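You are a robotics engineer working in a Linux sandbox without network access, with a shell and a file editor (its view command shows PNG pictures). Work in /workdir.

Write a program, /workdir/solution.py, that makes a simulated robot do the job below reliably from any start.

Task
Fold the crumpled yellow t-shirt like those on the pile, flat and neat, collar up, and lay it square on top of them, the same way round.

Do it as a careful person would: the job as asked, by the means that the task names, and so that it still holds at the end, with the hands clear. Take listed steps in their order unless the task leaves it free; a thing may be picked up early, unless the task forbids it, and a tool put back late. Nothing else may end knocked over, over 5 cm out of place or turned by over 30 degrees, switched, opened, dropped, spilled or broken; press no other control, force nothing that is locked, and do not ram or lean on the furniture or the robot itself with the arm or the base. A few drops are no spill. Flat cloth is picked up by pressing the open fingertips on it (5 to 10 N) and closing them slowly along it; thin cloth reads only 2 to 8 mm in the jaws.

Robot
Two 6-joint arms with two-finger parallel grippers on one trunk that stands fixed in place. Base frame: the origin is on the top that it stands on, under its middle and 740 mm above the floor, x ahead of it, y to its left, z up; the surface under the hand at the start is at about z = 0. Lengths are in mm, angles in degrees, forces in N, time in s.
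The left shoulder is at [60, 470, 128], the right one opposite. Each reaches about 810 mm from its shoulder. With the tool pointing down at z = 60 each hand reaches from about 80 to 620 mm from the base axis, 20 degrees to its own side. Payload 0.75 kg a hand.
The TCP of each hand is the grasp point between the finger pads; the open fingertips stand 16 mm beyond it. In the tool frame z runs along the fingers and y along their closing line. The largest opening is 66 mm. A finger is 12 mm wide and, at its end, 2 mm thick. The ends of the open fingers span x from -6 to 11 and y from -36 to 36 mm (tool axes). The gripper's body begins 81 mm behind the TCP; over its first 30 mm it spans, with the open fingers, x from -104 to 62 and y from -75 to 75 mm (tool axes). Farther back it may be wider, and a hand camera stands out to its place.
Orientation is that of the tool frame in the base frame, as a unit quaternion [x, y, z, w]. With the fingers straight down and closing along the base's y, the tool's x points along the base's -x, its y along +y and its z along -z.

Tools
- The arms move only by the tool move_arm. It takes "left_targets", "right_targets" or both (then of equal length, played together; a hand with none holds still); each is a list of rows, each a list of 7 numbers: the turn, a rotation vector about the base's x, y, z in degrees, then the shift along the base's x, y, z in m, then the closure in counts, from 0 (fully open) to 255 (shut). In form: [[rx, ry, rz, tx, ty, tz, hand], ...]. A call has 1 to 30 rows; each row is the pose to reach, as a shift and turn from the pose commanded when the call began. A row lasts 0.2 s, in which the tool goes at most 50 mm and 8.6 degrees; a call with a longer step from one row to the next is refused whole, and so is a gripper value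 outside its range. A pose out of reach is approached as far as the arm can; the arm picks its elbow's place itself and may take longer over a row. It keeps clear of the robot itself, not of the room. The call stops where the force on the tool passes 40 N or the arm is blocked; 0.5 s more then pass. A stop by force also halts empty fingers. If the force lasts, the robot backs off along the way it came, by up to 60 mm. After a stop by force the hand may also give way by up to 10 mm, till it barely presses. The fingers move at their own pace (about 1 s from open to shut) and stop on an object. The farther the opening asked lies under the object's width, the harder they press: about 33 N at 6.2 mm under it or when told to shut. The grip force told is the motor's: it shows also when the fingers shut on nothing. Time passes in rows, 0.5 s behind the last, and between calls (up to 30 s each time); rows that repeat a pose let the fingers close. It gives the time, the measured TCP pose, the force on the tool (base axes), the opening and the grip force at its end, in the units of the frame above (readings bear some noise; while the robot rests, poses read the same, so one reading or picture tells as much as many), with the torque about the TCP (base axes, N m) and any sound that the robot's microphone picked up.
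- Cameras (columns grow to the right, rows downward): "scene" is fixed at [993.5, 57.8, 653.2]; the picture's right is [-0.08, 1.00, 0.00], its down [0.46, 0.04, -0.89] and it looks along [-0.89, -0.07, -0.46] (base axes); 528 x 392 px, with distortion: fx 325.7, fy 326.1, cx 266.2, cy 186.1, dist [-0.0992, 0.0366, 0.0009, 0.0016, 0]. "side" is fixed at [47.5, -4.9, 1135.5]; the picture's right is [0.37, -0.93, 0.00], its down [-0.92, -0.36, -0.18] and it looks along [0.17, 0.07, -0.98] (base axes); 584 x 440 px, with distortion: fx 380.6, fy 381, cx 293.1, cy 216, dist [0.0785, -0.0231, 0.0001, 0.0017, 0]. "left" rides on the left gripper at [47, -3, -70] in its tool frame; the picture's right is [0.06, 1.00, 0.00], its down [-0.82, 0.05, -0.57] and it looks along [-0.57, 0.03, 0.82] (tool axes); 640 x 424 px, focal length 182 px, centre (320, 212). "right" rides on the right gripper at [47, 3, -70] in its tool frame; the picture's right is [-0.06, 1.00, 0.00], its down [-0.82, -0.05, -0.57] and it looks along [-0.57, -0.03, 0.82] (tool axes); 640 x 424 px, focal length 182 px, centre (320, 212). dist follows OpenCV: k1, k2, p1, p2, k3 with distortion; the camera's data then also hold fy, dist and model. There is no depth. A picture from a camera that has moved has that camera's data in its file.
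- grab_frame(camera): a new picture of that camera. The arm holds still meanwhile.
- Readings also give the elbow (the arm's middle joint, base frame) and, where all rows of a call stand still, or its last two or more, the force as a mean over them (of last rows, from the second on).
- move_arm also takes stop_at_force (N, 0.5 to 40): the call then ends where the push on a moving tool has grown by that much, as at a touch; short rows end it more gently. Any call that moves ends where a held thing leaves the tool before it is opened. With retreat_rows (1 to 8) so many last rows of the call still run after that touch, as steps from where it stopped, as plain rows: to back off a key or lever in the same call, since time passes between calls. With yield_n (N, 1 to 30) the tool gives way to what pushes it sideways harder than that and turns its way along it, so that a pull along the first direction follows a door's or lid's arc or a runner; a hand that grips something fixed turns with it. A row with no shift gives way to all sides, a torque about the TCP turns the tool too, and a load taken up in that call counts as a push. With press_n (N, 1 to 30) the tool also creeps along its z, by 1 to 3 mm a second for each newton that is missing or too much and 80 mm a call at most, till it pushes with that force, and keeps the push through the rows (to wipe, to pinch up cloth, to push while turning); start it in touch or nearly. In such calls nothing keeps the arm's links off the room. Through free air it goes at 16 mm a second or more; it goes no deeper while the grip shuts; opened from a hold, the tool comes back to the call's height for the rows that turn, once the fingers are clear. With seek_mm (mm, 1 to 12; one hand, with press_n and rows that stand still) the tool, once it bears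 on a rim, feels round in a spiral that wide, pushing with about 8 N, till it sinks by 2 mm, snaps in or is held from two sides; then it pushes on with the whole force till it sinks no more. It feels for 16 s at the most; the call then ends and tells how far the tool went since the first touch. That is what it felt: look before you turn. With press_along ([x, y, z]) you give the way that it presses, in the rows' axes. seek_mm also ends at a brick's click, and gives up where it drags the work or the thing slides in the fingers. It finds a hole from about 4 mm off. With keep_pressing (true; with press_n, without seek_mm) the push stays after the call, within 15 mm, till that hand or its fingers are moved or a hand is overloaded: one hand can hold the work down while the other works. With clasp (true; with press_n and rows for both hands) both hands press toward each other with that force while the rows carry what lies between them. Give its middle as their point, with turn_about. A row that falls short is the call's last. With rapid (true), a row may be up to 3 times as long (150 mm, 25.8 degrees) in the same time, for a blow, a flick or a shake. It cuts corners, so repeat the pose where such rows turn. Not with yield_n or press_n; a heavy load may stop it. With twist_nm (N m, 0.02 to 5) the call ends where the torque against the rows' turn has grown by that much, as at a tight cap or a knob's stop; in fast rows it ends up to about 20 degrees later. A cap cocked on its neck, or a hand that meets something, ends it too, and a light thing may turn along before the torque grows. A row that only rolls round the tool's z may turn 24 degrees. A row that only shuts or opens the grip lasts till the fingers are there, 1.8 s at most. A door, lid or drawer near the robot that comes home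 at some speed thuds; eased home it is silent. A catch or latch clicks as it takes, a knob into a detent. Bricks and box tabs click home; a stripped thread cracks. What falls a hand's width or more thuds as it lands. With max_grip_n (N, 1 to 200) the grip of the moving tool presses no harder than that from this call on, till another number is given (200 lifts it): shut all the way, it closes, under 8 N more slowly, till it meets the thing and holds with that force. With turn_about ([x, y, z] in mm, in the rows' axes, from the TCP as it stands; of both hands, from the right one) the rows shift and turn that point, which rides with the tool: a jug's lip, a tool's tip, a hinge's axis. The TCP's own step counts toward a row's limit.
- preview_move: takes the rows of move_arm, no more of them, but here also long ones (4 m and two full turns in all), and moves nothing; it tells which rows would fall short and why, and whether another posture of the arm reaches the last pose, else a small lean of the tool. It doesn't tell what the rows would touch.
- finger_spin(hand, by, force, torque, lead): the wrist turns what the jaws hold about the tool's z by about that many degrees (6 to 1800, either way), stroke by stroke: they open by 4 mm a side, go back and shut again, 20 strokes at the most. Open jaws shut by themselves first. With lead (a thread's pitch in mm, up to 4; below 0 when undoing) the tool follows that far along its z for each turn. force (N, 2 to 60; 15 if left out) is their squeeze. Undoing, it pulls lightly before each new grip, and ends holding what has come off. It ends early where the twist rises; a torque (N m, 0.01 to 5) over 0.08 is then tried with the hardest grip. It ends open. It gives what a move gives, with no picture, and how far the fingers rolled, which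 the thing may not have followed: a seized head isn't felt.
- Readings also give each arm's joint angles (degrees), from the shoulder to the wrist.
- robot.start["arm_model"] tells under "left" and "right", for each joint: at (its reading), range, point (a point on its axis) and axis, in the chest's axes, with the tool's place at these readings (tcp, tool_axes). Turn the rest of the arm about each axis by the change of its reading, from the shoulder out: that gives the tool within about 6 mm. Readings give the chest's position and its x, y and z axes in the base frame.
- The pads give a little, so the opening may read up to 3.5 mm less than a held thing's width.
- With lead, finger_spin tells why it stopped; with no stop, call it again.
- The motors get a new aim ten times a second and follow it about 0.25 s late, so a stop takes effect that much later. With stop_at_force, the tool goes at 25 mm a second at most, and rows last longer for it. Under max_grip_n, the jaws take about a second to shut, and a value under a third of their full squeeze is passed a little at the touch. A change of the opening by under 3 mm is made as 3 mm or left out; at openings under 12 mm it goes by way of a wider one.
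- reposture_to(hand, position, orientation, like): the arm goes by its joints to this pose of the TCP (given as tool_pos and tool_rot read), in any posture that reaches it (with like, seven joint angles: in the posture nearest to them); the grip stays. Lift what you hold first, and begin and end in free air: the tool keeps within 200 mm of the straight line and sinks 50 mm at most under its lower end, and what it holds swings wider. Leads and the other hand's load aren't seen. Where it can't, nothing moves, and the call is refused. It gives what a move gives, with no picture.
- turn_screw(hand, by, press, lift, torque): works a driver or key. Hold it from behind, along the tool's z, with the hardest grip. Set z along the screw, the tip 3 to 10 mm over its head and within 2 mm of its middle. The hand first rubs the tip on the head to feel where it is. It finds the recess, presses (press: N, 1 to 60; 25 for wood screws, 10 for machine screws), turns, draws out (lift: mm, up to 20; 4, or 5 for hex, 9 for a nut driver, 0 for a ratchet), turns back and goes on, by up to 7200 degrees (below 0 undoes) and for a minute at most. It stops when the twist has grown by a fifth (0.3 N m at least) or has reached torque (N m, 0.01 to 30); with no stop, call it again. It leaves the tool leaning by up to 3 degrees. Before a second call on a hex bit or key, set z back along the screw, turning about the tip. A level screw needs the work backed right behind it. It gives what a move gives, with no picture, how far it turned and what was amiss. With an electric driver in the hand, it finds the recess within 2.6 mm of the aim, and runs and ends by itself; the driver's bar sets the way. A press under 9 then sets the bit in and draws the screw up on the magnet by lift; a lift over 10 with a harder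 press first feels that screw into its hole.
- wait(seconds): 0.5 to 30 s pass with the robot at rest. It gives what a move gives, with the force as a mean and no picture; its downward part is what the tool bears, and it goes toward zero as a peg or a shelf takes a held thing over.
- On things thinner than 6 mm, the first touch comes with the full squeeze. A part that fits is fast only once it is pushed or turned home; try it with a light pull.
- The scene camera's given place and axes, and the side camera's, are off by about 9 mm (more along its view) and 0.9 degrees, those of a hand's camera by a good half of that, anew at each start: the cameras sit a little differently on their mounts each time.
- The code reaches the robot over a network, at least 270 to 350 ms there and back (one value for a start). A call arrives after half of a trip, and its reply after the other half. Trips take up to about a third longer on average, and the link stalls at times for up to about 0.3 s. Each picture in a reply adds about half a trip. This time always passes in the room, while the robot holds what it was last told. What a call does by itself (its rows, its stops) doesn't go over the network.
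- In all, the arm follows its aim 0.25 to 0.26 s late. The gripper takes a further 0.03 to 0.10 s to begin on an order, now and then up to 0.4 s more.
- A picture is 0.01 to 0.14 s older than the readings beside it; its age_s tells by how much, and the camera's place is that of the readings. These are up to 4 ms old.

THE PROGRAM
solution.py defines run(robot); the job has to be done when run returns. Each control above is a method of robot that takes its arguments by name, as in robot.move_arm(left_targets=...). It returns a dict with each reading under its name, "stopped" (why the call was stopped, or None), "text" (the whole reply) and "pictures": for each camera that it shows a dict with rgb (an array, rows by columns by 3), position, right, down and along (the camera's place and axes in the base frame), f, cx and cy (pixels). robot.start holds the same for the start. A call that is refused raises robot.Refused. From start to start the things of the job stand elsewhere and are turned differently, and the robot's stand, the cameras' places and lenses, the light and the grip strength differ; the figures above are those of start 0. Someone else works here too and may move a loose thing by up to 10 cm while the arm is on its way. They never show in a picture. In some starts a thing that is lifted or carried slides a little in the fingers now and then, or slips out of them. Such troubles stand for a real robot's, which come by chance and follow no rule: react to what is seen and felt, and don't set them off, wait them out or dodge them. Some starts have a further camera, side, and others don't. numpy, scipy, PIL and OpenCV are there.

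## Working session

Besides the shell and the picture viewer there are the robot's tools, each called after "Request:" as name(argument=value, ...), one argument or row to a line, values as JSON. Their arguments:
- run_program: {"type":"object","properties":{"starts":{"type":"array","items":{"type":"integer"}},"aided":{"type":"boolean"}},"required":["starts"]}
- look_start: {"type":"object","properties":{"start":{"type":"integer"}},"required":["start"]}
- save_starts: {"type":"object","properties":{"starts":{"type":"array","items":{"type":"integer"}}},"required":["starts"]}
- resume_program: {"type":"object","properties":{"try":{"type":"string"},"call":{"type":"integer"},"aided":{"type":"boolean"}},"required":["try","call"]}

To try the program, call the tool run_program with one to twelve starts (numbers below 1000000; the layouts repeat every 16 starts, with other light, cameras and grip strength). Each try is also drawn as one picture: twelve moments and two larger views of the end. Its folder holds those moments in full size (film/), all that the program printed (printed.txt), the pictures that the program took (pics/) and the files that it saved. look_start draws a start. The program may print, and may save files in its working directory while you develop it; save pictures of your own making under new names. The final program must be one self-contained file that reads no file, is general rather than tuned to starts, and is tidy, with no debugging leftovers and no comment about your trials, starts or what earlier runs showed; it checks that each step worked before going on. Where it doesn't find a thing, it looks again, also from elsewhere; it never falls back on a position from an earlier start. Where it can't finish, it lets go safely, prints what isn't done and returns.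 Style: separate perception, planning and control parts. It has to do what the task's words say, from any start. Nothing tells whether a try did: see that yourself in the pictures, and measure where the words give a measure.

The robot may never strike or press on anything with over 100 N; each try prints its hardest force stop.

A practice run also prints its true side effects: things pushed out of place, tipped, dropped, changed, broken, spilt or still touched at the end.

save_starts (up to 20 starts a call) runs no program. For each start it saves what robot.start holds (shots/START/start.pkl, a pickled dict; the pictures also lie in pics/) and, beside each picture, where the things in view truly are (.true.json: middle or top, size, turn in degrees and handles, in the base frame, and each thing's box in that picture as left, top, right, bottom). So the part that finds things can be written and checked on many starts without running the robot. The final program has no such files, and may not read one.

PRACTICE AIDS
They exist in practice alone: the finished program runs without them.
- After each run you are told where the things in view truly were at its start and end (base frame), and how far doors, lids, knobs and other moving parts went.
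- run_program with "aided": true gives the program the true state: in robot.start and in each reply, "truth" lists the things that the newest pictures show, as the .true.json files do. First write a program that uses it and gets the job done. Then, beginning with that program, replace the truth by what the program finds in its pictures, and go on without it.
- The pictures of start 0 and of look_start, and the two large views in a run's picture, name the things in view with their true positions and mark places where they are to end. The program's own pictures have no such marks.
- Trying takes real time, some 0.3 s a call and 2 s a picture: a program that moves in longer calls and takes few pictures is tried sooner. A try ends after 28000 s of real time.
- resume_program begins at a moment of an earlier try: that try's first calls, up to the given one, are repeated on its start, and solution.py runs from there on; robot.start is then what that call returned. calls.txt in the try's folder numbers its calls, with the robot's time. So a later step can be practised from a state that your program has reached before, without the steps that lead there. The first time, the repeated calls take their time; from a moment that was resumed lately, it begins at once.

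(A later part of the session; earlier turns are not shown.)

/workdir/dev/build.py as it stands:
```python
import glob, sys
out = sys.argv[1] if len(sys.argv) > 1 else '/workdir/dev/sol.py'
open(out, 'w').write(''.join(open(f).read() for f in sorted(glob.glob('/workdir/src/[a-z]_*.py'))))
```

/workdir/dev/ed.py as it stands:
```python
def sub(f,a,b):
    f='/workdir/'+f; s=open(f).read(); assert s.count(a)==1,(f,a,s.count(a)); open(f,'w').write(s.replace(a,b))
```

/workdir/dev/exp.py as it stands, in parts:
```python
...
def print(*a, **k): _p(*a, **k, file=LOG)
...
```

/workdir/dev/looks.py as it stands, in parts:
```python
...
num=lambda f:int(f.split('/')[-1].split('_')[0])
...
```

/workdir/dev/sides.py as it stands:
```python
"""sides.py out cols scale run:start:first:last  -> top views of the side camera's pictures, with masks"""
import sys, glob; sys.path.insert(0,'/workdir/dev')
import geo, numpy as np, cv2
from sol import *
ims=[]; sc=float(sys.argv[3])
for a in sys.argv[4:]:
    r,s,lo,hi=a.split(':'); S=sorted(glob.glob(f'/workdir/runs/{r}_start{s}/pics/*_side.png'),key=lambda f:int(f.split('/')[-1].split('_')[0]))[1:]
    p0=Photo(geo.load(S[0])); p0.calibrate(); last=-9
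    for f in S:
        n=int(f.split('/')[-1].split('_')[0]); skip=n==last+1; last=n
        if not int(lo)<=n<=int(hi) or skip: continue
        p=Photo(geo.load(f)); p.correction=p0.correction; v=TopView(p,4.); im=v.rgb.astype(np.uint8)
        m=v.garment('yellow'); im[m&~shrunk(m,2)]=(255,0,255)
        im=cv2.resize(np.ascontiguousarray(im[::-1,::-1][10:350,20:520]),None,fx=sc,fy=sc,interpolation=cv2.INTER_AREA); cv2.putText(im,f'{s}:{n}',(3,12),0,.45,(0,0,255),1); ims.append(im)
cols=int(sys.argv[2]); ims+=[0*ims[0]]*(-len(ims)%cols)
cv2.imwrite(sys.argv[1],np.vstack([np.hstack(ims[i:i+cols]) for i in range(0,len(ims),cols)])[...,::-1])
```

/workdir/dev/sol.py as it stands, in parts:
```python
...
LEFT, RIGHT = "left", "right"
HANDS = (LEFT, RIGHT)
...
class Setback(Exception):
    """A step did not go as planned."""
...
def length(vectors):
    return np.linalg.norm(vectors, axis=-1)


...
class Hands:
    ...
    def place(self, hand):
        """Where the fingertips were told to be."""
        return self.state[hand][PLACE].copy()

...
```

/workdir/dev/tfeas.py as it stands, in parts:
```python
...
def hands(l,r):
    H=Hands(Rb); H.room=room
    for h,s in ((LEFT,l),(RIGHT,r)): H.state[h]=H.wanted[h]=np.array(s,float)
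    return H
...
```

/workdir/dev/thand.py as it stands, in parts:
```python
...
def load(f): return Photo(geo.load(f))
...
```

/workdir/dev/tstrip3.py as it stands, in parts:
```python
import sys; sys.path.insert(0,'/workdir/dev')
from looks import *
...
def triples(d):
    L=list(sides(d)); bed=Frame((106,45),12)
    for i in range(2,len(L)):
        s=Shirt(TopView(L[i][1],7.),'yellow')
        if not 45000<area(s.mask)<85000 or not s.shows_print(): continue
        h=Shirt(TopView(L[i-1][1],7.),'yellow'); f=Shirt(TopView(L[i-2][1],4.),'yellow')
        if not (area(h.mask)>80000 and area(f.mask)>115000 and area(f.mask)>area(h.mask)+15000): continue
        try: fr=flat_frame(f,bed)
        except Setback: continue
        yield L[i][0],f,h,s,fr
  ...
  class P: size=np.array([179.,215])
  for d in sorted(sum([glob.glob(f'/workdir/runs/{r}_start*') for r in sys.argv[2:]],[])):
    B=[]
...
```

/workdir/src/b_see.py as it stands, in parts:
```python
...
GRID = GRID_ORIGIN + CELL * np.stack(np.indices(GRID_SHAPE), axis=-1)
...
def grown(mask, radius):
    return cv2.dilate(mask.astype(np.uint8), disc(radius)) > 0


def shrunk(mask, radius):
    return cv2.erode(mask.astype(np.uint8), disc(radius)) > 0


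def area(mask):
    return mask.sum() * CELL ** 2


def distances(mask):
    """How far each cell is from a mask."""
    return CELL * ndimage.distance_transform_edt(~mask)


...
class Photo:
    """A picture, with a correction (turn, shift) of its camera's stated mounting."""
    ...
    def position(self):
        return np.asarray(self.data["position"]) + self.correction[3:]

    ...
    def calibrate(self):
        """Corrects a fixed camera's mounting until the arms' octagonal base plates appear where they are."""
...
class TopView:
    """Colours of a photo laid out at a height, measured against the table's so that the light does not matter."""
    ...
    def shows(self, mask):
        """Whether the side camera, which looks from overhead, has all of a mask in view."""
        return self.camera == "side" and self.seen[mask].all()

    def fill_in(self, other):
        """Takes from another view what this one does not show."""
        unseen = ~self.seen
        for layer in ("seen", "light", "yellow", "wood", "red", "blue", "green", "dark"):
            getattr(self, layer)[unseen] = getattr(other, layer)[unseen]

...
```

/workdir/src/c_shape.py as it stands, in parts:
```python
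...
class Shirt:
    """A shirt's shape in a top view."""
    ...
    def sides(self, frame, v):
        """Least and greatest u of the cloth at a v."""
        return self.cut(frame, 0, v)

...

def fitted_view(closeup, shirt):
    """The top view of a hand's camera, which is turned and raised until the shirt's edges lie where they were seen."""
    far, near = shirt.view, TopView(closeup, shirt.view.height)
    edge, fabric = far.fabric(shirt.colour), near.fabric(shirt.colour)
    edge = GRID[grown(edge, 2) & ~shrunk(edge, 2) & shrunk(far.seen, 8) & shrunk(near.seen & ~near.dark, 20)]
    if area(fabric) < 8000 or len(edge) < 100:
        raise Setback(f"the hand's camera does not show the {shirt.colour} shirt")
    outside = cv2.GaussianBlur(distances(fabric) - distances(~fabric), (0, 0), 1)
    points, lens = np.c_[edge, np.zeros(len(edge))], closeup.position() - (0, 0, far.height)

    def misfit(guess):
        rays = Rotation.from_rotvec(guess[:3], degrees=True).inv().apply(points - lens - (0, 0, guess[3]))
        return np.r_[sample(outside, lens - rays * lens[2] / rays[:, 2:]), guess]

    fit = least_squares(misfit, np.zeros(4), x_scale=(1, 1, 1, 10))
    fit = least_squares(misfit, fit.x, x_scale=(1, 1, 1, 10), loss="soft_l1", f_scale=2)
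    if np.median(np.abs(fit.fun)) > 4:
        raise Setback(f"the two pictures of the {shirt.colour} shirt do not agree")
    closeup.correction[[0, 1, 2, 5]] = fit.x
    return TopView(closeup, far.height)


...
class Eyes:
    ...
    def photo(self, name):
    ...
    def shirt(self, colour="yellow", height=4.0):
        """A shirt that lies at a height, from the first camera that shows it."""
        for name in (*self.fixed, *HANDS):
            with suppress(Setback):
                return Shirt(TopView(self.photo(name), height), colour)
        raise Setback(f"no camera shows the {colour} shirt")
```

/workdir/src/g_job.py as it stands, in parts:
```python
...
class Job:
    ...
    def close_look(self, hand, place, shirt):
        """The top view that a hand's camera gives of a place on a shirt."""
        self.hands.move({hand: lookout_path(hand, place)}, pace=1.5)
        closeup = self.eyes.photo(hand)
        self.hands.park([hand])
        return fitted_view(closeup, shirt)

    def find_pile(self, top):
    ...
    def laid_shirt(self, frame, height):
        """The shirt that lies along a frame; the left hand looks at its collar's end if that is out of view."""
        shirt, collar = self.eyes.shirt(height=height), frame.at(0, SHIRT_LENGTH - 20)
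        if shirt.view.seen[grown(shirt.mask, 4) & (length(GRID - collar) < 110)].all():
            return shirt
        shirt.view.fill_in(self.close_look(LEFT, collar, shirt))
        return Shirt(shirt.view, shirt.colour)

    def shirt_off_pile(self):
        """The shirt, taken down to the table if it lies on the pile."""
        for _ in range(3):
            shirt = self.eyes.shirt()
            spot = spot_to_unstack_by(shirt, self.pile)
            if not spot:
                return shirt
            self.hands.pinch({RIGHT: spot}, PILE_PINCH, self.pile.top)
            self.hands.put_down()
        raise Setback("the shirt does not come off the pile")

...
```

View /workdir/view/a.png

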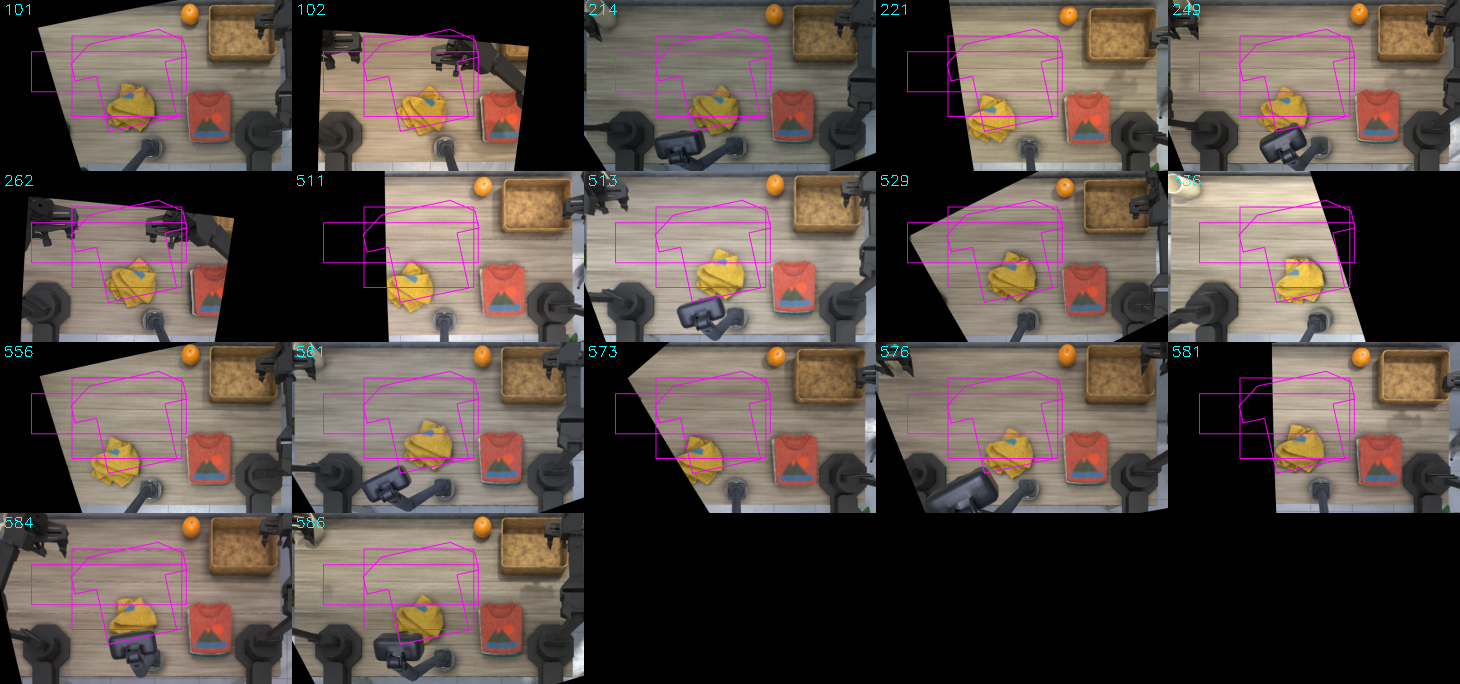

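```bash
cd /workdir; rm -f view/*.png; python3 - <<'EOF'
import sys; sys.path.insert(0,'dev')
from ed import sub
sub('src/b_see.py','''    def fill_in(self, other):
''','''    def machinery(self):
        """Where an arm or a camera's housing stands in the way."""
        return grown(shrunk(ndimage.binary_fill_holes(shrunk(self.dark, 2)), 10), 18)

    def fill_in(self, other):
''')
sub('src/c_shape.py','''def fitted_view(closeup, shirt):
    """The top view of a hand's camera, which is turned and raised until the shirt's edges lie where they were seen."""
    far, near = shirt.view, TopView(closeup, shirt.view.height)
    edge, fabric = far.fabric(shirt.colour), near.fabric(shirt.colour)
    edge = GRID[grown(edge, 2) & ~shrunk(edge, 2) & shrunk(far.seen, 8) & shrunk(near.seen & ~near.dark, 20)]
    if area(fabric) < 8000 or len(edge) < 100:
        raise Setback(f"the hand's camera does not show the {shirt.colour} shirt")
    outside = cv2.GaussianBlur(distances(fabric) - distances(~fabric), (0, 0), 1)
    points, lens = np.c_[edge, np.zeros(len(edge))], closeup.position() - (0, 0, far.height)
''','''def fitted_view(photo, shirt):
    """The top view of a second camera, which is turned and raised until the shirt's edges lie where they were seen."""
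    first, second = shirt.view, TopView(photo, shirt.view.height)
    edge, fabric = first.fabric(shirt.colour), second.fabric(shirt.colour)
    common = shrunk(first.seen, 8) & ~first.machinery() & shrunk(second.seen, 20) & ~grown(second.machinery(), 12)
    edge = GRID[grown(edge, 2) & ~shrunk(edge, 2) & common]
    if area(fabric) < 8000 or len(edge) < 100:
        raise Setback(f"the {photo.camera} camera does not show the {shirt.colour} shirt")
    outside = cv2.GaussianBlur(distances(fabric) - distances(~fabric), (0, 0), 1)
    points, lens = np.c_[edge, np.zeros(len(edge))], photo.position() - (0, 0, first.height)
''')
sub('src/c_shape.py','''    closeup.correction[[0, 1, 2, 5]] = fit.x
    return TopView(closeup, far.height)
''','''    photo.correction = photo.correction + np.insert(fit.x, 3, (0, 0))
    return TopView(photo, first.height)
''')
EOF
python3 dev/build.py; cat > dev/tfill.py <<'EOF'
import sys, pickle; sys.path.insert(0,'/workdir/dev')
from tstrip3 import *
from multiprocessing import Pool
def one(d):
    out=[]; T={int(l.split()[0]):(float(l.split()[1]),l.split()[3]) for l in open(d+'/calls.txt')}
    sc=geo.load(d+'/pics/000_scene.png'); p0=Photo(sc,'scene'); p0.calibrate(); L=list(sides(d))
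    # picture numbers run ahead of call numbers; map by order of grab_frame calls
    pics=sorted([f for f in glob.glob(d+'/pics/*.png') if num(f)>0],key=num)
    for f in sorted(glob.glob(d+'/film/*.png')):
        t=int(f.split('_')[-1][:-5]); im=cv2.imread(f)[...,::-1].copy()
        if im.shape!=sc['rgb'].shape: continue
        best=None
        for n,p in L:
            tt=json.load(open(d+f'/pics/{n:03d}_side.json')).get('time_s')
            if tt is not None and -3<t-tt<4: best=(n,p)
        if not best: continue
        try: s=Shirt(TopView(best[1],4.),'yellow')
        except Setback: continue
        if area(s.mask)<55000: continue
        cut=Shirt(TopView(best[1],4.),'yellow'); v=cut.view; y0=np.percentile(s.points[:,1],72); gone=GRID[...,1]>y0
        for layer in ("seen","yellow","wood","red","blue","green","dark"): getattr(v,layer)[gone]=False
        cut=Shirt(v,'yellow'); ph=Photo(dict(sc,rgb=im),'scene'); ph.correction=p0.correction
        try: v.fill_in(fitted_view(ph,cut)); w=Shirt(v,'yellow'); msg=np.array2string(ph.correction-p0.correction,precision=1)
        except Setback as e: w=cut; msg=str(e)[:25]
        a=s.view.rgb.astype(np.uint8); b=TopView(ph,4.).rgb.astype(np.uint8); a[gone]=b[gone]; a[s.mask&~shrunk(s.mask,2)]=(0,255,255); a[w.mask&~shrunk(w.mask,2)]=(255,0,255)
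        a=np.ascontiguousarray(a[::-1,::-1][20:320,100:420]); cv2.putText(a,d[-3:]+':%d %s'%(t,msg),(3,14),0,.4,(255,255,255),1); out.append(a)
    return out[:2]
R=sum(Pool(2).map(one,sorted(sum([glob.glob(f'/workdir/runs/{r}_start*') for r in sys.argv[1:]],[]))),[]); print(len(R)); R=R[:25]
R+=[0*R[0]]*(-len(R)%5)
cv2.imwrite('view/a.png',np.vstack([np.hstack(R[i:i+5]) for i in range(0,len(R),5)])[...,::-1])
EOF
cat runs/029_start308/pics/002_side.json; echo; time python3 dev/tfill.py 029 028
```

```text
{"position": [58.6, 215.8, 946.3], "right": [-0.4454, -0.8953, 0.0], "down": [-0.8798, 0.4377, -0.1855], "along": [0.1661, -0.0826, -0.9826], "f": 538.1, "cx": 293.1, "cy": 216.0, "fy": 538.7, "dist": [0.0785, -0.0231, 0.0001, 0.0017, 0], "model": "radial", "age_s": 0.101}
0Traceback (most recent call last):
  File "/workdir/dev/tfill.py", line 29, in <module>
    R+=[0*R[0]]*(-len(R)%5)
          ~^^^
IndexError: list index out of range

real	0m6.031s
user	0m9.467s
sys	0m1.032s
```

```bash
cd /workdir; python3 - <<'EOF'
import sys; sys.path.insert(0,'dev')
from ed import sub
sub('dev/tfill.py',"""    for f in sorted(glob.glob(d+'/film/*.png')):
""","""    G=[t for k,(t,c) in sorted(T.items()) if c=='grab_frame']; when={num(f):t for f,t in zip(pics,G)}
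    if len(G)!=len(pics): print(d,len(G),len(pics)); return []
    for f in sorted(glob.glob(d+'/film/*.png')):
""")
sub('dev/tfill.py',"tt=json.load(open(d+f'/pics/{n:03d}_side.json')).get('time_s')","tt=when[n]")
sub('dev/tfill.py',"-3<t-tt<4","-2.5<t-tt<4")
EOF
time python3 dev/tfill.py 029 022
```

```text
0Traceback (most recent call last):
  File "/workdir/dev/tfill.py", line 31, in <module>
    R+=[0*R[0]]*(-len(R)%5)
          ~^^^
IndexError: list index out of range

real	0m6.608s
user	0m10.549s
sys	0m0.978s
```

View /workdir/view/a.png

```text
The path /workdir/view/a.png does not exist. Please provide a valid path.
```

```bash
cd /workdir; python3 - <<'EOF'
import cv2,glob
for d in ('runs/029_start308','runs/029_start300','runs/029_start305'):
    print(cv2.imread(d+'/pics/000_scene.png').shape,[cv2.imread(f).shape for f in sorted(glob.glob(d+'/film/*'))][:3])
EOF
grep -c grab runs/029_start308/calls.txt; sed -n 25,60p runs/029_start308/calls.txt | tr '\n' ';'
```

```text
(392, 528, 3) [(400, 640, 3), (400, 640, 3), (400, 640, 3)]
(392, 528, 3) [(400, 640, 3), (400, 640, 3), (400, 640, 3)]
(392, 528, 3) [(400, 640, 3), (400, 640, 3), (400, 640, 3)]
24
25 29.3 s move_arm;26 29.7 s grab_frame;27 31.8 s move_arm;28 32.2 s grab_frame;29 34.3 s move_arm;30 34.9 s grab_frame;31 37.9 s move_arm;32 44.8 s move_arm;33 48.5 s move_arm;34 53.4 s move_arm;35 53.8 s grab_frame;36 57.1 s move_arm;37 59.6 s move_arm;38 61.2 s move_arm;39 62.5 s move_arm;40 64.1 s move_arm;41 66.9 s move_arm;42 67.2 s grab_frame;43 70.0 s move_arm;44 72.5 s move_arm;45 76.9 s move_arm;46 82.1 s move_arm;47 82.5 s grab_frame;48 85.9 s move_arm;49 88.4 s move_arm;50 91.0 s move_arm;51 94.6 s move_arm;52 94.9 s grab_frame;53 97.5 s move_arm;54 99.9 s move_arm;55 106.9 s move_arm;56 110.9 s move_arm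;57 115.8 s move_arm;58 117.7 s move_arm;59 120.1 s move_arm;60 120.4 s grab_frame;
```

```bash
cd /workdir; python3 - <<'EOF'
import sys; sys.path.insert(0,'dev')
from ed import sub
import cv2,numpy as np
a=cv2.imread('runs/029_start308/film/00_0s.png'); c=np.nonzero(a.sum((0,2)))[0]; print(c[0],c[-1]); b=cv2.resize(a[:,c[0]:c[-1]+1],(528,392)); s=cv2.imread('runs/029_start308/pics/000_scene.png'); print(np.abs(b.astype(int)-s).mean())
sub('dev/tfill.py',"        if im.shape!=sc['rgb'].shape: continue\n","        im=cv2.resize(im[:,50:589],(528,392))\n")
EOF
time python3 dev/tfill.py 029 022
```

```text
50 588
10.94194173881674
31
real	0m16.426s
user	0m29.381s
sys	0m1.565s
```

View /workdir/view/a.png

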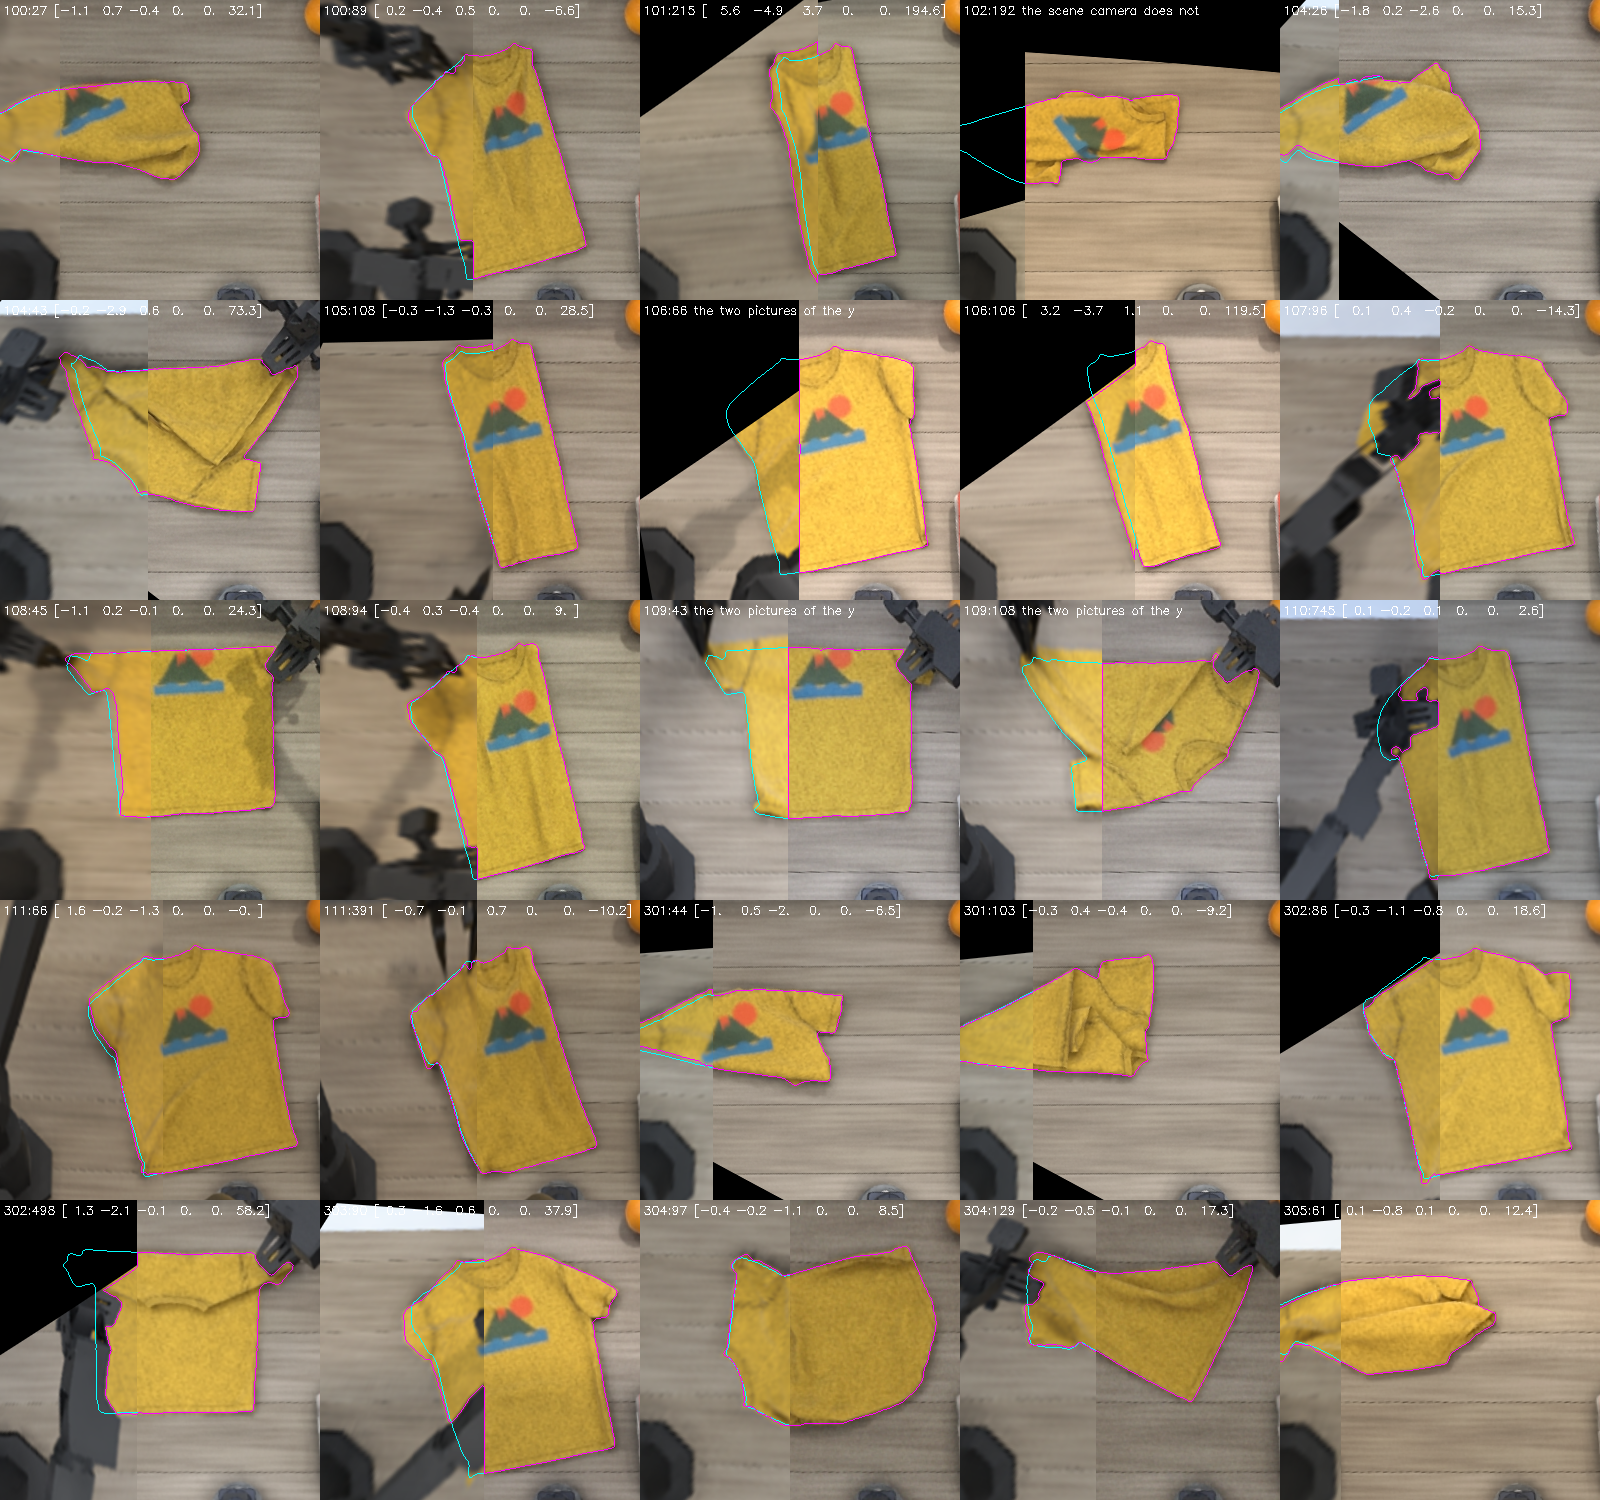

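```bash
cd /workdir; rm -f view/*.png; grep -h FITTED runs/028_start*/log.txt | cut -c1-100; python3 - <<'EOF'
import sys; sys.path.insert(0,'dev')
from ed import sub
sub('src/b_see.py',"        unseen = ~self.seen\n","        unseen = other.seen & ~self.seen\n")
sub('src/c_shape.py','''def fitted_view(photo, shirt):
    """The top view of a second camera, which is turned and raised until the shirt's edges lie where they were seen."""
''','''def fit_camera(photo, shirt):
    """Turns a second camera, and raises it if it is a hand's, until the shirt's edges lie where they were seen."""
''')
sub('src/c_shape.py','''    points, lens = np.c_[edge, np.zeros(len(edge))], photo.position() - (0, 0, first.height)
''','''    points, lens = np.c_[edge, np.zeros(len(edge))], photo.position() - (0, 0, first.height)
    stiffness = 1 if photo.camera in HANDS else 20
''')
sub('src/c_shape.py',"rays * lens[2] / rays[:, 2:]), guess]","rays * lens[2] / rays[:, 2:]), stiffness * guess]")
sub('src/c_shape.py',"""    return TopView(photo, first.height)
""","")
sub('src/c_shape.py','''        raise Setback(f"no camera shows the {colour} shirt")
''','''        raise Setback(f"no camera shows the {colour} shirt")

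    def completed(self, shirt):
        """A shirt on the table, with what the scene camera shows of it where the side camera does not."""
        if shirt.view.camera != "side" or shirt.view.shows(grown(shirt.mask, 4)):
            return shirt
        photo = self.photo("scene")
        with suppress(Setback):
            fit_camera(photo, shirt)
        shirt.view.fill_in(TopView(photo, shirt.view.height))
        return Shirt(shirt.view, shirt.colour)
''')
sub('src/g_job.py','''        return fitted_view(closeup, shirt)
''','''        fit_camera(closeup, shirt)
        return TopView(closeup, shirt.view.height)
''')
sub('src/g_job.py','''        if shirt.view.seen[grown(shirt.mask, 4) & (length(GRID - collar) < 110)].all():
            return shirt
        shirt.view.fill_in(self.close_look(LEFT, collar, shirt))
        return Shirt(shirt.view, shirt.colour)
''','''        shirt.view.seen &= shirt.mask | ~shirt.view.machinery()
        if not shirt.view.seen[grown(shirt.mask, 4) & (length(GRID - collar) < 110)].all():
            with suppress(Setback):
                shirt.view.fill_in(self.close_look(LEFT, collar, shirt))
                shirt = Shirt(shirt.view, shirt.colour)
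        return self.eyes.completed(shirt)
''')
sub('src/g_job.py','''        shirt = self.eyes.shirt()
        for hand in hands:
            if length(GRID[shirt.view.yellow] - self.hands.place(hand)[:2]).min() > 120:
''','''        shirt = self.eyes.completed(self.eyes.shirt())
        cloth = GRID[shirt.view.yellow | ~shirt.view.seen & grown(shirt.mask, 4)]
        for hand in hands:
            if length(cloth - self.hands.place(hand)[:2]).min() > 120:
''')
sub('dev/tfill.py',"""        try: v.fill_in(fitted_view(ph,cut)); w=Shirt(v,'yellow'); msg=np.array2string(ph.correction-p0.correction,precision=1)
        except Setback as e: w=cut; msg=str(e)[:25]
""","""        try: fit_camera(ph,cut); msg=np.array2string(ph.correction-p0.correction,precision=1)
        except Setback as e: msg=str(e)[:25]
        v.fill_in(TopView(ph,4.)); w=Shirt(v,'yellow')
""")
EOF
python3 dev/build.py; python3 dev/tfill.py 029 022; cat > dev/tmach.py <<'EOF'
import sys; sys.path.insert(0,'/workdir/dev')
from tstrip3 import *
from multiprocessing import Pool
def one(d):
    o=[]
    for n,f,h,s,fr in triples(d):
        o+=[(d[-12:],n,int((x.view.machinery()&grown(x.mask,4)&~x.mask).sum()),int((~x.view.seen&grown(x.mask,4)).sum())) for x in (f,h,s)]
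    return o
R=sum(Pool(2).map(one,sorted(sum([glob.glob(f'/workdir/runs/{r}_start*') for r in sys.argv[1:]],[]))),[]); print(len(R),[r for r in R if r[2] or r[3]])
EOF
python3 dev/tmach.py 021 022 028 029
```

```text
FITTED right [1. 1. 2. 0. 0. 5.]
FITTED left [-1.  3.  1.  0.  0. 16.]
FITTED left [-1.  3.  1.  0.  0. 12.]
FITTED left [-1.  3.  1.  0.  0. 16.]
FITTED right [1. 1. 1. 0. 0. 5.]
FITTED right [1. 1. 1. 0. 0. 6.]
FITTED right [-0. -1.  3.  0.  0.  8.]
FITTED right [-0. -1.  4.  0.  0. 11.]
FITTED right [-1. -1.  5.  0.  0.  5.]
FITTED right [-2. -2. -0.  0.  0. -0.]
FITTED right [-2. -2. -0.  0.  0. -0.]
FITTED right [-1. -1. -1.  0.  0. -4.]
FITTED right [-1. -1. -1.  0.  0. -4.]
FITTED right [-1. -1. -2.  0.  0. -6.]
FITTED right [0. 3. 1. 0. 0. 5.]
FITTED left [-2.  3. -1.  0.  0. -8.]
FITTED left [ -2.   4.  -1.   0.   0. -10.]
FITTED left [-2.  4. -1.  0.  0. -5.]
FITTED right [0. 3. 1. 0. 0. 4.]
FITTED right [-0.  3.  2.  0.  0.  5.]
31multiprocessing.pool.RemoteTraceback: 
"""
Traceback (most recent call last):
  File "/workdir/dev/tmach.py", line 6, in one
    for n,f,h,s,fr in triples(d):
                      ~~~~~~~^^^
  File "/workdir/dev/tstrip3.py", line 14, in triples
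    s=Shirt(TopView(L[i][1],7.),'yellow')
  File "/workdir/dev/sol.py", line 306, in __init__
    raise Setback(f"the {colour} shirt is not in view")
sol.Setback: the yellow shirt is not in view
"""

The above exception was the direct cause of the following exception:

Traceback (most recent call last):
  File "/workdir/dev/tmach.py", line 9, in <module>
    R=sum(Pool(2).map(one,sorted(sum([glob.glob(f'/workdir/runs/{r}_start*') for r in sys.argv[1:]],[]))),[]); print(len(R),[r for r in R if r[2] or r[3]])
          ~~~~~~~~~~~^^^^^^^^^^^^^^^^^^^^^^^^^^^^^^^^^^^^^^^^^^^^^^^^^^^^^^^^^^^^^^^^^^^^^^^^^^^^^^^^^^^^
sol.Setback: the yellow shirt is not in view
```

View /workdir/view/a.png

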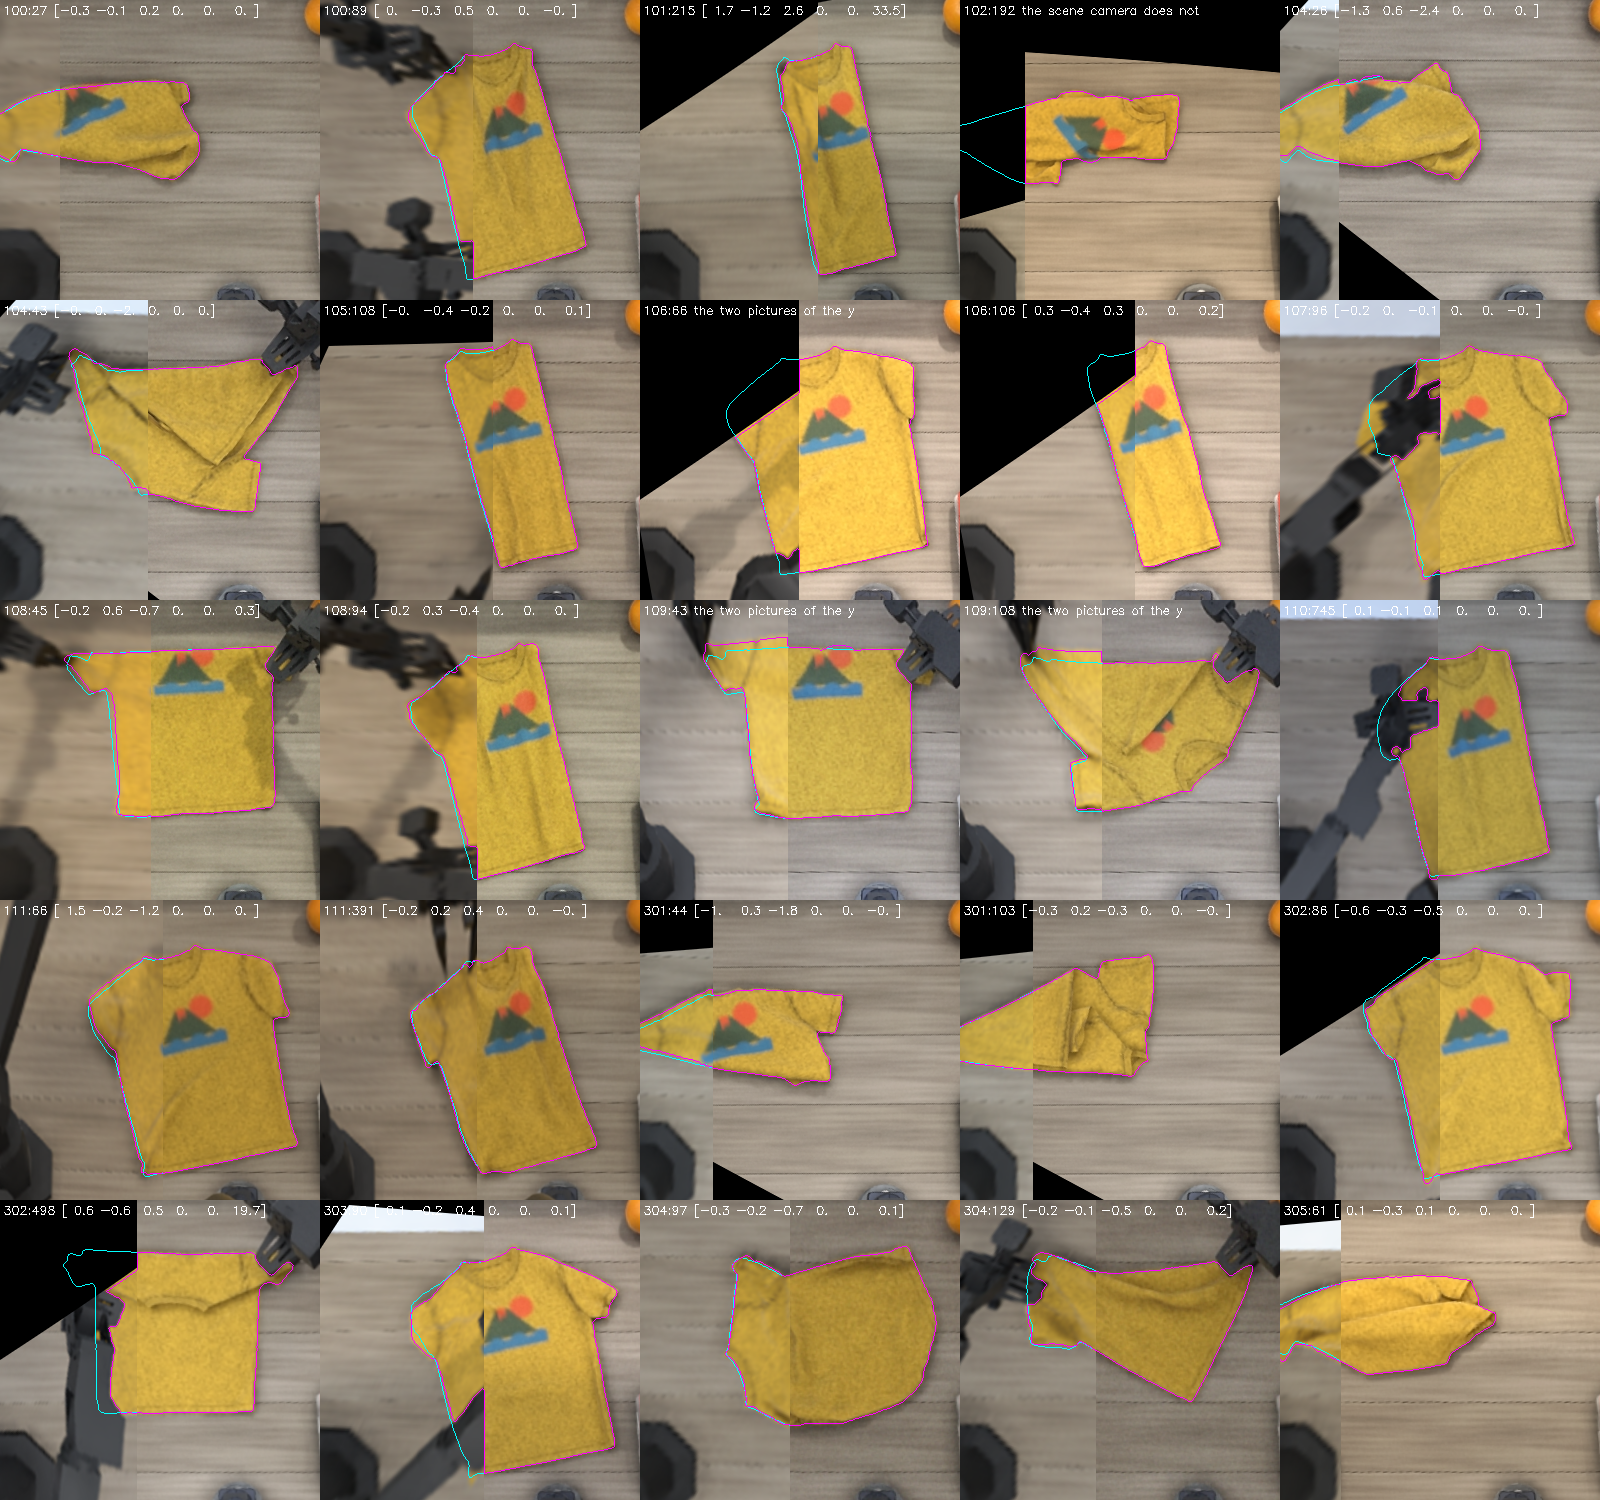

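```bash
cd /workdir; python3 - <<'EOF'
import sys; sys.path.insert(0,'dev')
from ed import sub
sub('src/g_job.py','''        cloth = GRID[shirt.view.yellow | ~shirt.view.seen & grown(shirt.mask, 4)]
        for hand in hands:
            if length(cloth - self.hands.place(hand)[:2]).min() > 120:
''','''        for hand in hands if shirt.view.shows(grown(shirt.mask, 4)) else ():
            if length(GRID[shirt.view.yellow] - self.hands.place(hand)[:2]).min() > 120:
''')
sub('dev/tstrip3.py',"""        s=Shirt(TopView(L[i][1],7.),'yellow')
""","""        try: s=Shirt(TopView(L[i][1],7.),'yellow')
        except Setback: continue
""")
sub('dev/tstrip3.py',"""        h=Shirt(TopView(L[i-1][1],7.),'yellow'); f=Shirt(TopView(L[i-2][1],4.),'yellow')
""","""        try: h=Shirt(TopView(L[i-1][1],7.),'yellow'); f=Shirt(TopView(L[i-2][1],4.),'yellow')
        except Setback: continue
""")
EOF
python3 dev/build.py; python3 dev/tmach.py 022 028 029; python3 dev/tall.py 029; python3 dev/sides.py view/a.png 6 0.5 029:301:0:80 029:308:0:70
```

```text
198 [('028_start102', 89, 0, 324), ('028_start102', 89, 0, 159), ('028_start102', 89, 0, 151), ('028_start262', 85, 0, 224), ('028_start262', 85, 0, 160), ('028_start262', 85, 0, 149)]
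             n    wh    wm    ws    nk    sf    ax   lay     W     L  fill    pc    pm    ps    uc    us  near slant  turn    d1    d2    pn worst which
 029:301   120   164   162   164    -6  0.50    14     1   206   223    89   175   192   208    -1     8    -4    -3     4    -2    -2   -10  1.25     1
 029:301   198   169   174   176     2  0.94     9     1   198   230    92   185   194   198    -8     3     8    -2     5    -0    -1    -6  0.83     1
 029:302    75   162   153   151     2  0.73    13     1   201   225    84   157   186   202    -4     5   -12    -9     4     2     1     6  1.31     4
 029:302   193   172   163   161     4  0.55    11     1   204   227    86   164   194   202    -2     3    -3    -8     2     0     0    -2  1.33     6
 029:302   263   169   171   174     8  0.75    12     1   191   226    93   176   186   192    -6    -4    -1    -1     0     2    -1     4  0.43     1
 029:303    75   166   156   152    -2  0.77    18     1   176   222    90   152   170   178    -1     5   -10    -4     4     2    -1     4  0.76     1
 029:304   137   174   173   177     8  0.99    12     1   208   231    88   178   196   212    -2     6   -14    -4     4     0     1    14  1.12     1
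 029:304   266   173   166   170    12  0.79    14     1   200   230    88   166   187   198    -2    -3    -3    -1    -0    -3     2     0  1.46     6
 029:304   347   160   162   167    -2  0.57    14     1   194   226    89   164   180   192    -1    -4    -4    -1    -1     1     1     2  0.64     4
 029:305   163   180   170   166    12  0.79     8     1   195   231    89   172   182   196    -8    -6   -14    -5     0    10     4    20  1.18     7
 029:305   237   178   172   170    14  0.93     8     1   203   232    90   171   196   204    -8     8    -7   -10     7     8     2    22  1.29     7
 029:305   405   181   179   178    12  0.97    13     1   190   227    94   182   186   190    -1    -1    -2    -2     0     6     2     8  0.47     7
 029:306    77   171   165   168     2  0.74    16     1   196   221    92   172   188   198    11     3    -7     1    -2     7     5   -12  0.71     7
 029:307    74   171   163   157    -6  0.50    15     1   204   224    90   169   192   206     1    -3    -1     0    -2    -8    -2    -4  0.87     0
 029:309   131   174   167   168     8  0.50    10     2   197   226    89   172   182   198    -1     5    -1     0     3     6    -2     8  1.69     5
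 029:309   220   169   164   170     6  0.42     9     1   188   230    90   172   178   190    -3     3    -6    -3     3     6     1     6  1.96     5
 029:309   292   159   156   163     2  0.64     8     1   201   230    86   164   182   204    -3     0    -9    -2     1     5    -1     2  0.97     4
 029:310    75   156   157   152   -10  0.79    14     1   174   223    94   170   174   168     4     0    -2     4    -2    -6    -2    -4  0.77     0
 029:311    75   169   172   171     2  0.52    13     1   218   228    87   176   204   220     8    -3   -10    -0    -4    10     6   -12  1.64     0
 029:311   160   172   166   167    -2  0.42    13     1   201   227    88   168   184   202     2     0    -2     0     0    12     2    -6  0.74     4
```

View /workdir/view/a.png

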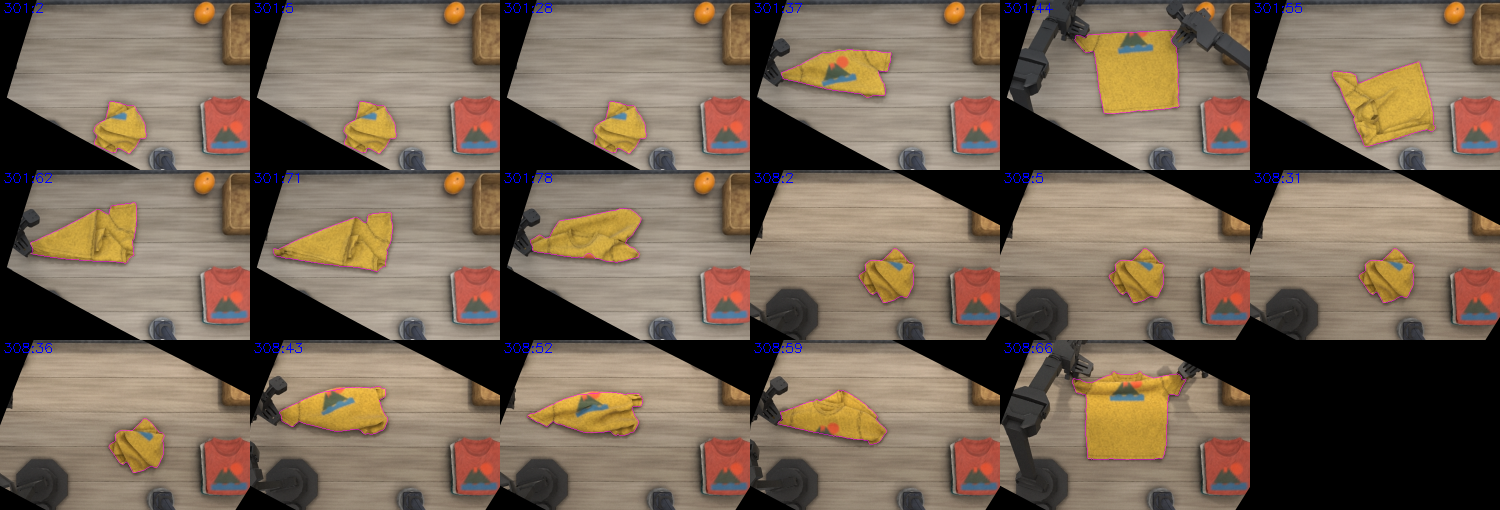

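```bash
cd /workdir; python3 dev/tall.py 019 020 021 022 028 029 > /tmp/tab.txt; python3 - <<'EOF'
import pickle,numpy as np
np.set_printoptions(precision=2,suppress=True,linewidth=200)
A=pickle.load(open('/tmp/all.pkl','rb'))
R=[r for r in A if 'ps' in r and r['worst']<2.2 and r['ps']>160]
print(len(A),len(R))
for y in ('W','ps','pm','pc','fill','L','pn','worst'):
    Q=[r for r in R if y in r]
    X=np.array([[r['wh']-165,r['wm']-160,r['ws']-160,r['nk'],r['lay']>1,1] for r in Q],float); Y=np.array([r[y] for r in Q],float)
    c=np.linalg.lstsq(X,Y,rcond=None)[0]; se=np.sqrt(np.diag(np.linalg.inv(X.T@X)))*(Y-X@c).std()
    X2=np.c_[(X[:,1]+X[:,2])/2,X[:,5]]; c2=np.linalg.lstsq(X2,Y,rcond=None)[0]
    print(y,c,se,'sd %.1f -> %.1f'%(Y.std(),(Y-X@c).std()),c2)
for lo,hi in ((140,155),(155,160),(160,165),(165,170),(170,185)):
    Q=[r for r in R if lo<=(r['wm']+r['ws'])/2<hi]; print(lo,len(Q),*['%s %.0f±%.0f'%(k,np.mean([r[k] for r in Q]),np.std([r[k] for r in Q])) for k in ('W','pc','fill')],np.mean([r['worst']<1 for r in Q]))
# per-start systematic part of the strip's errors
from collections import defaultdict
G=defaultdict(list)
for r in A:
    if 'ws' in r and abs(r['ws']-162)<30: G[r['run']].append([r['wh'],r['ws'],r['nk'],r['ws']/2-r['nk'],r['ws']/2+r['nk']])
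m={k:np.mean([x for kk,v in G.items() if kk[:3]==k for x in v],0) for k in {g[:3] for g in G}}; print(m)
P=np.array([[np.array(v[i])-m[k[:3]],np.array(v[i+1])-m[k[:3]]] for k,v in G.items() for i in range(len(v)-1)])
print(len(P),P[:,0].std(0),[round(np.corrcoef(P[:,0,j],P[:,1,j])[0,1],2) for j in range(5)])
EOF
```

```text
101 72
W [ -0.01   0.38   0.54  -0.06   1.89 191.49] [0.24 0.33 0.26 0.18 2.27 1.45] sd 11.8 -> 9.0 [  0.88 192.35]
ps [ -0.02   0.39   0.58  -0.16   1.24 192.43] [0.25 0.34 0.27 0.19 2.35 1.5 ] sd 12.2 -> 9.3 [  0.89 193.1 ]
pm [  0.03   0.58   0.52  -0.21  -1.39 181.68] [0.2  0.27 0.21 0.15 1.88 1.2 ] sd 11.9 -> 7.5 [  1.06 180.95]
pc [ -0.01   0.66   0.43  -0.15  -5.59 166.27] [0.16 0.22 0.17 0.12 1.49 0.95] sd 11.3 -> 5.9 [  1.06 163.99]
fill [-0.01  0.13 -0.05 -0.03 -1.47 89.72] [0.06 0.08 0.06 0.04 0.56 0.36] sd 2.5 -> 2.2 [ 0.07 89.01]
L [ -0.01   0.04   0.04   0.13  -1.78 226.33] [0.11 0.15 0.11 0.08 1.01 0.64] sd 4.3 -> 4.0 [  0.13 225.8 ]
pn [-0.05  0.51 -0.51  0.96  0.14 -1.5 ] [0.16 0.23 0.18 0.12 1.54 0.98] sd 8.9 -> 6.1 [ 0.32 -2.15]
worst [ 0.01  0.01 -0.01  0.    0.28  0.99] [0.01 0.01 0.01 0.01 0.08 0.05] sd 0.4 -> 0.3 [0.01 1.04]
140 18 W 183±11 pc 155±9 fill 89±3 0.4444444444444444
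155 20 W 191±7 pc 162±4 fill 89±2 0.85
160 13 W 197±10 pc 166±9 fill 89±2 0.38461538461538464
165 11 W 197±5 pc 173±6 fill 90±2 0.45454545454545453
170 9 W 204±9 pc 176±5 fill 90±3 0.3333333333333333
{'022': array([159.68, 162.26,  -1.1 ,  82.23,  80.03]), '021': array([156.45, 155.38,  -0.7 ,  78.39,  76.99]), '019': array([164.16, 162.16,   2.4 ,  78.68,  83.48]), '028': array([160.68, 160.14,  -0.29,  80.35,  79.78]), '020': array([157.41, 159.44,  -2.55,  82.26,  77.17]), '029': array([170.08, 167.22,   4.09,  79.52,  87.7 ])}
38 [8.06 9.21 6.19 6.35 8.88] [np.float64(0.25), np.float64(0.42), np.float64(0.52), np.float64(0.68), np.float64(0.39)]
```

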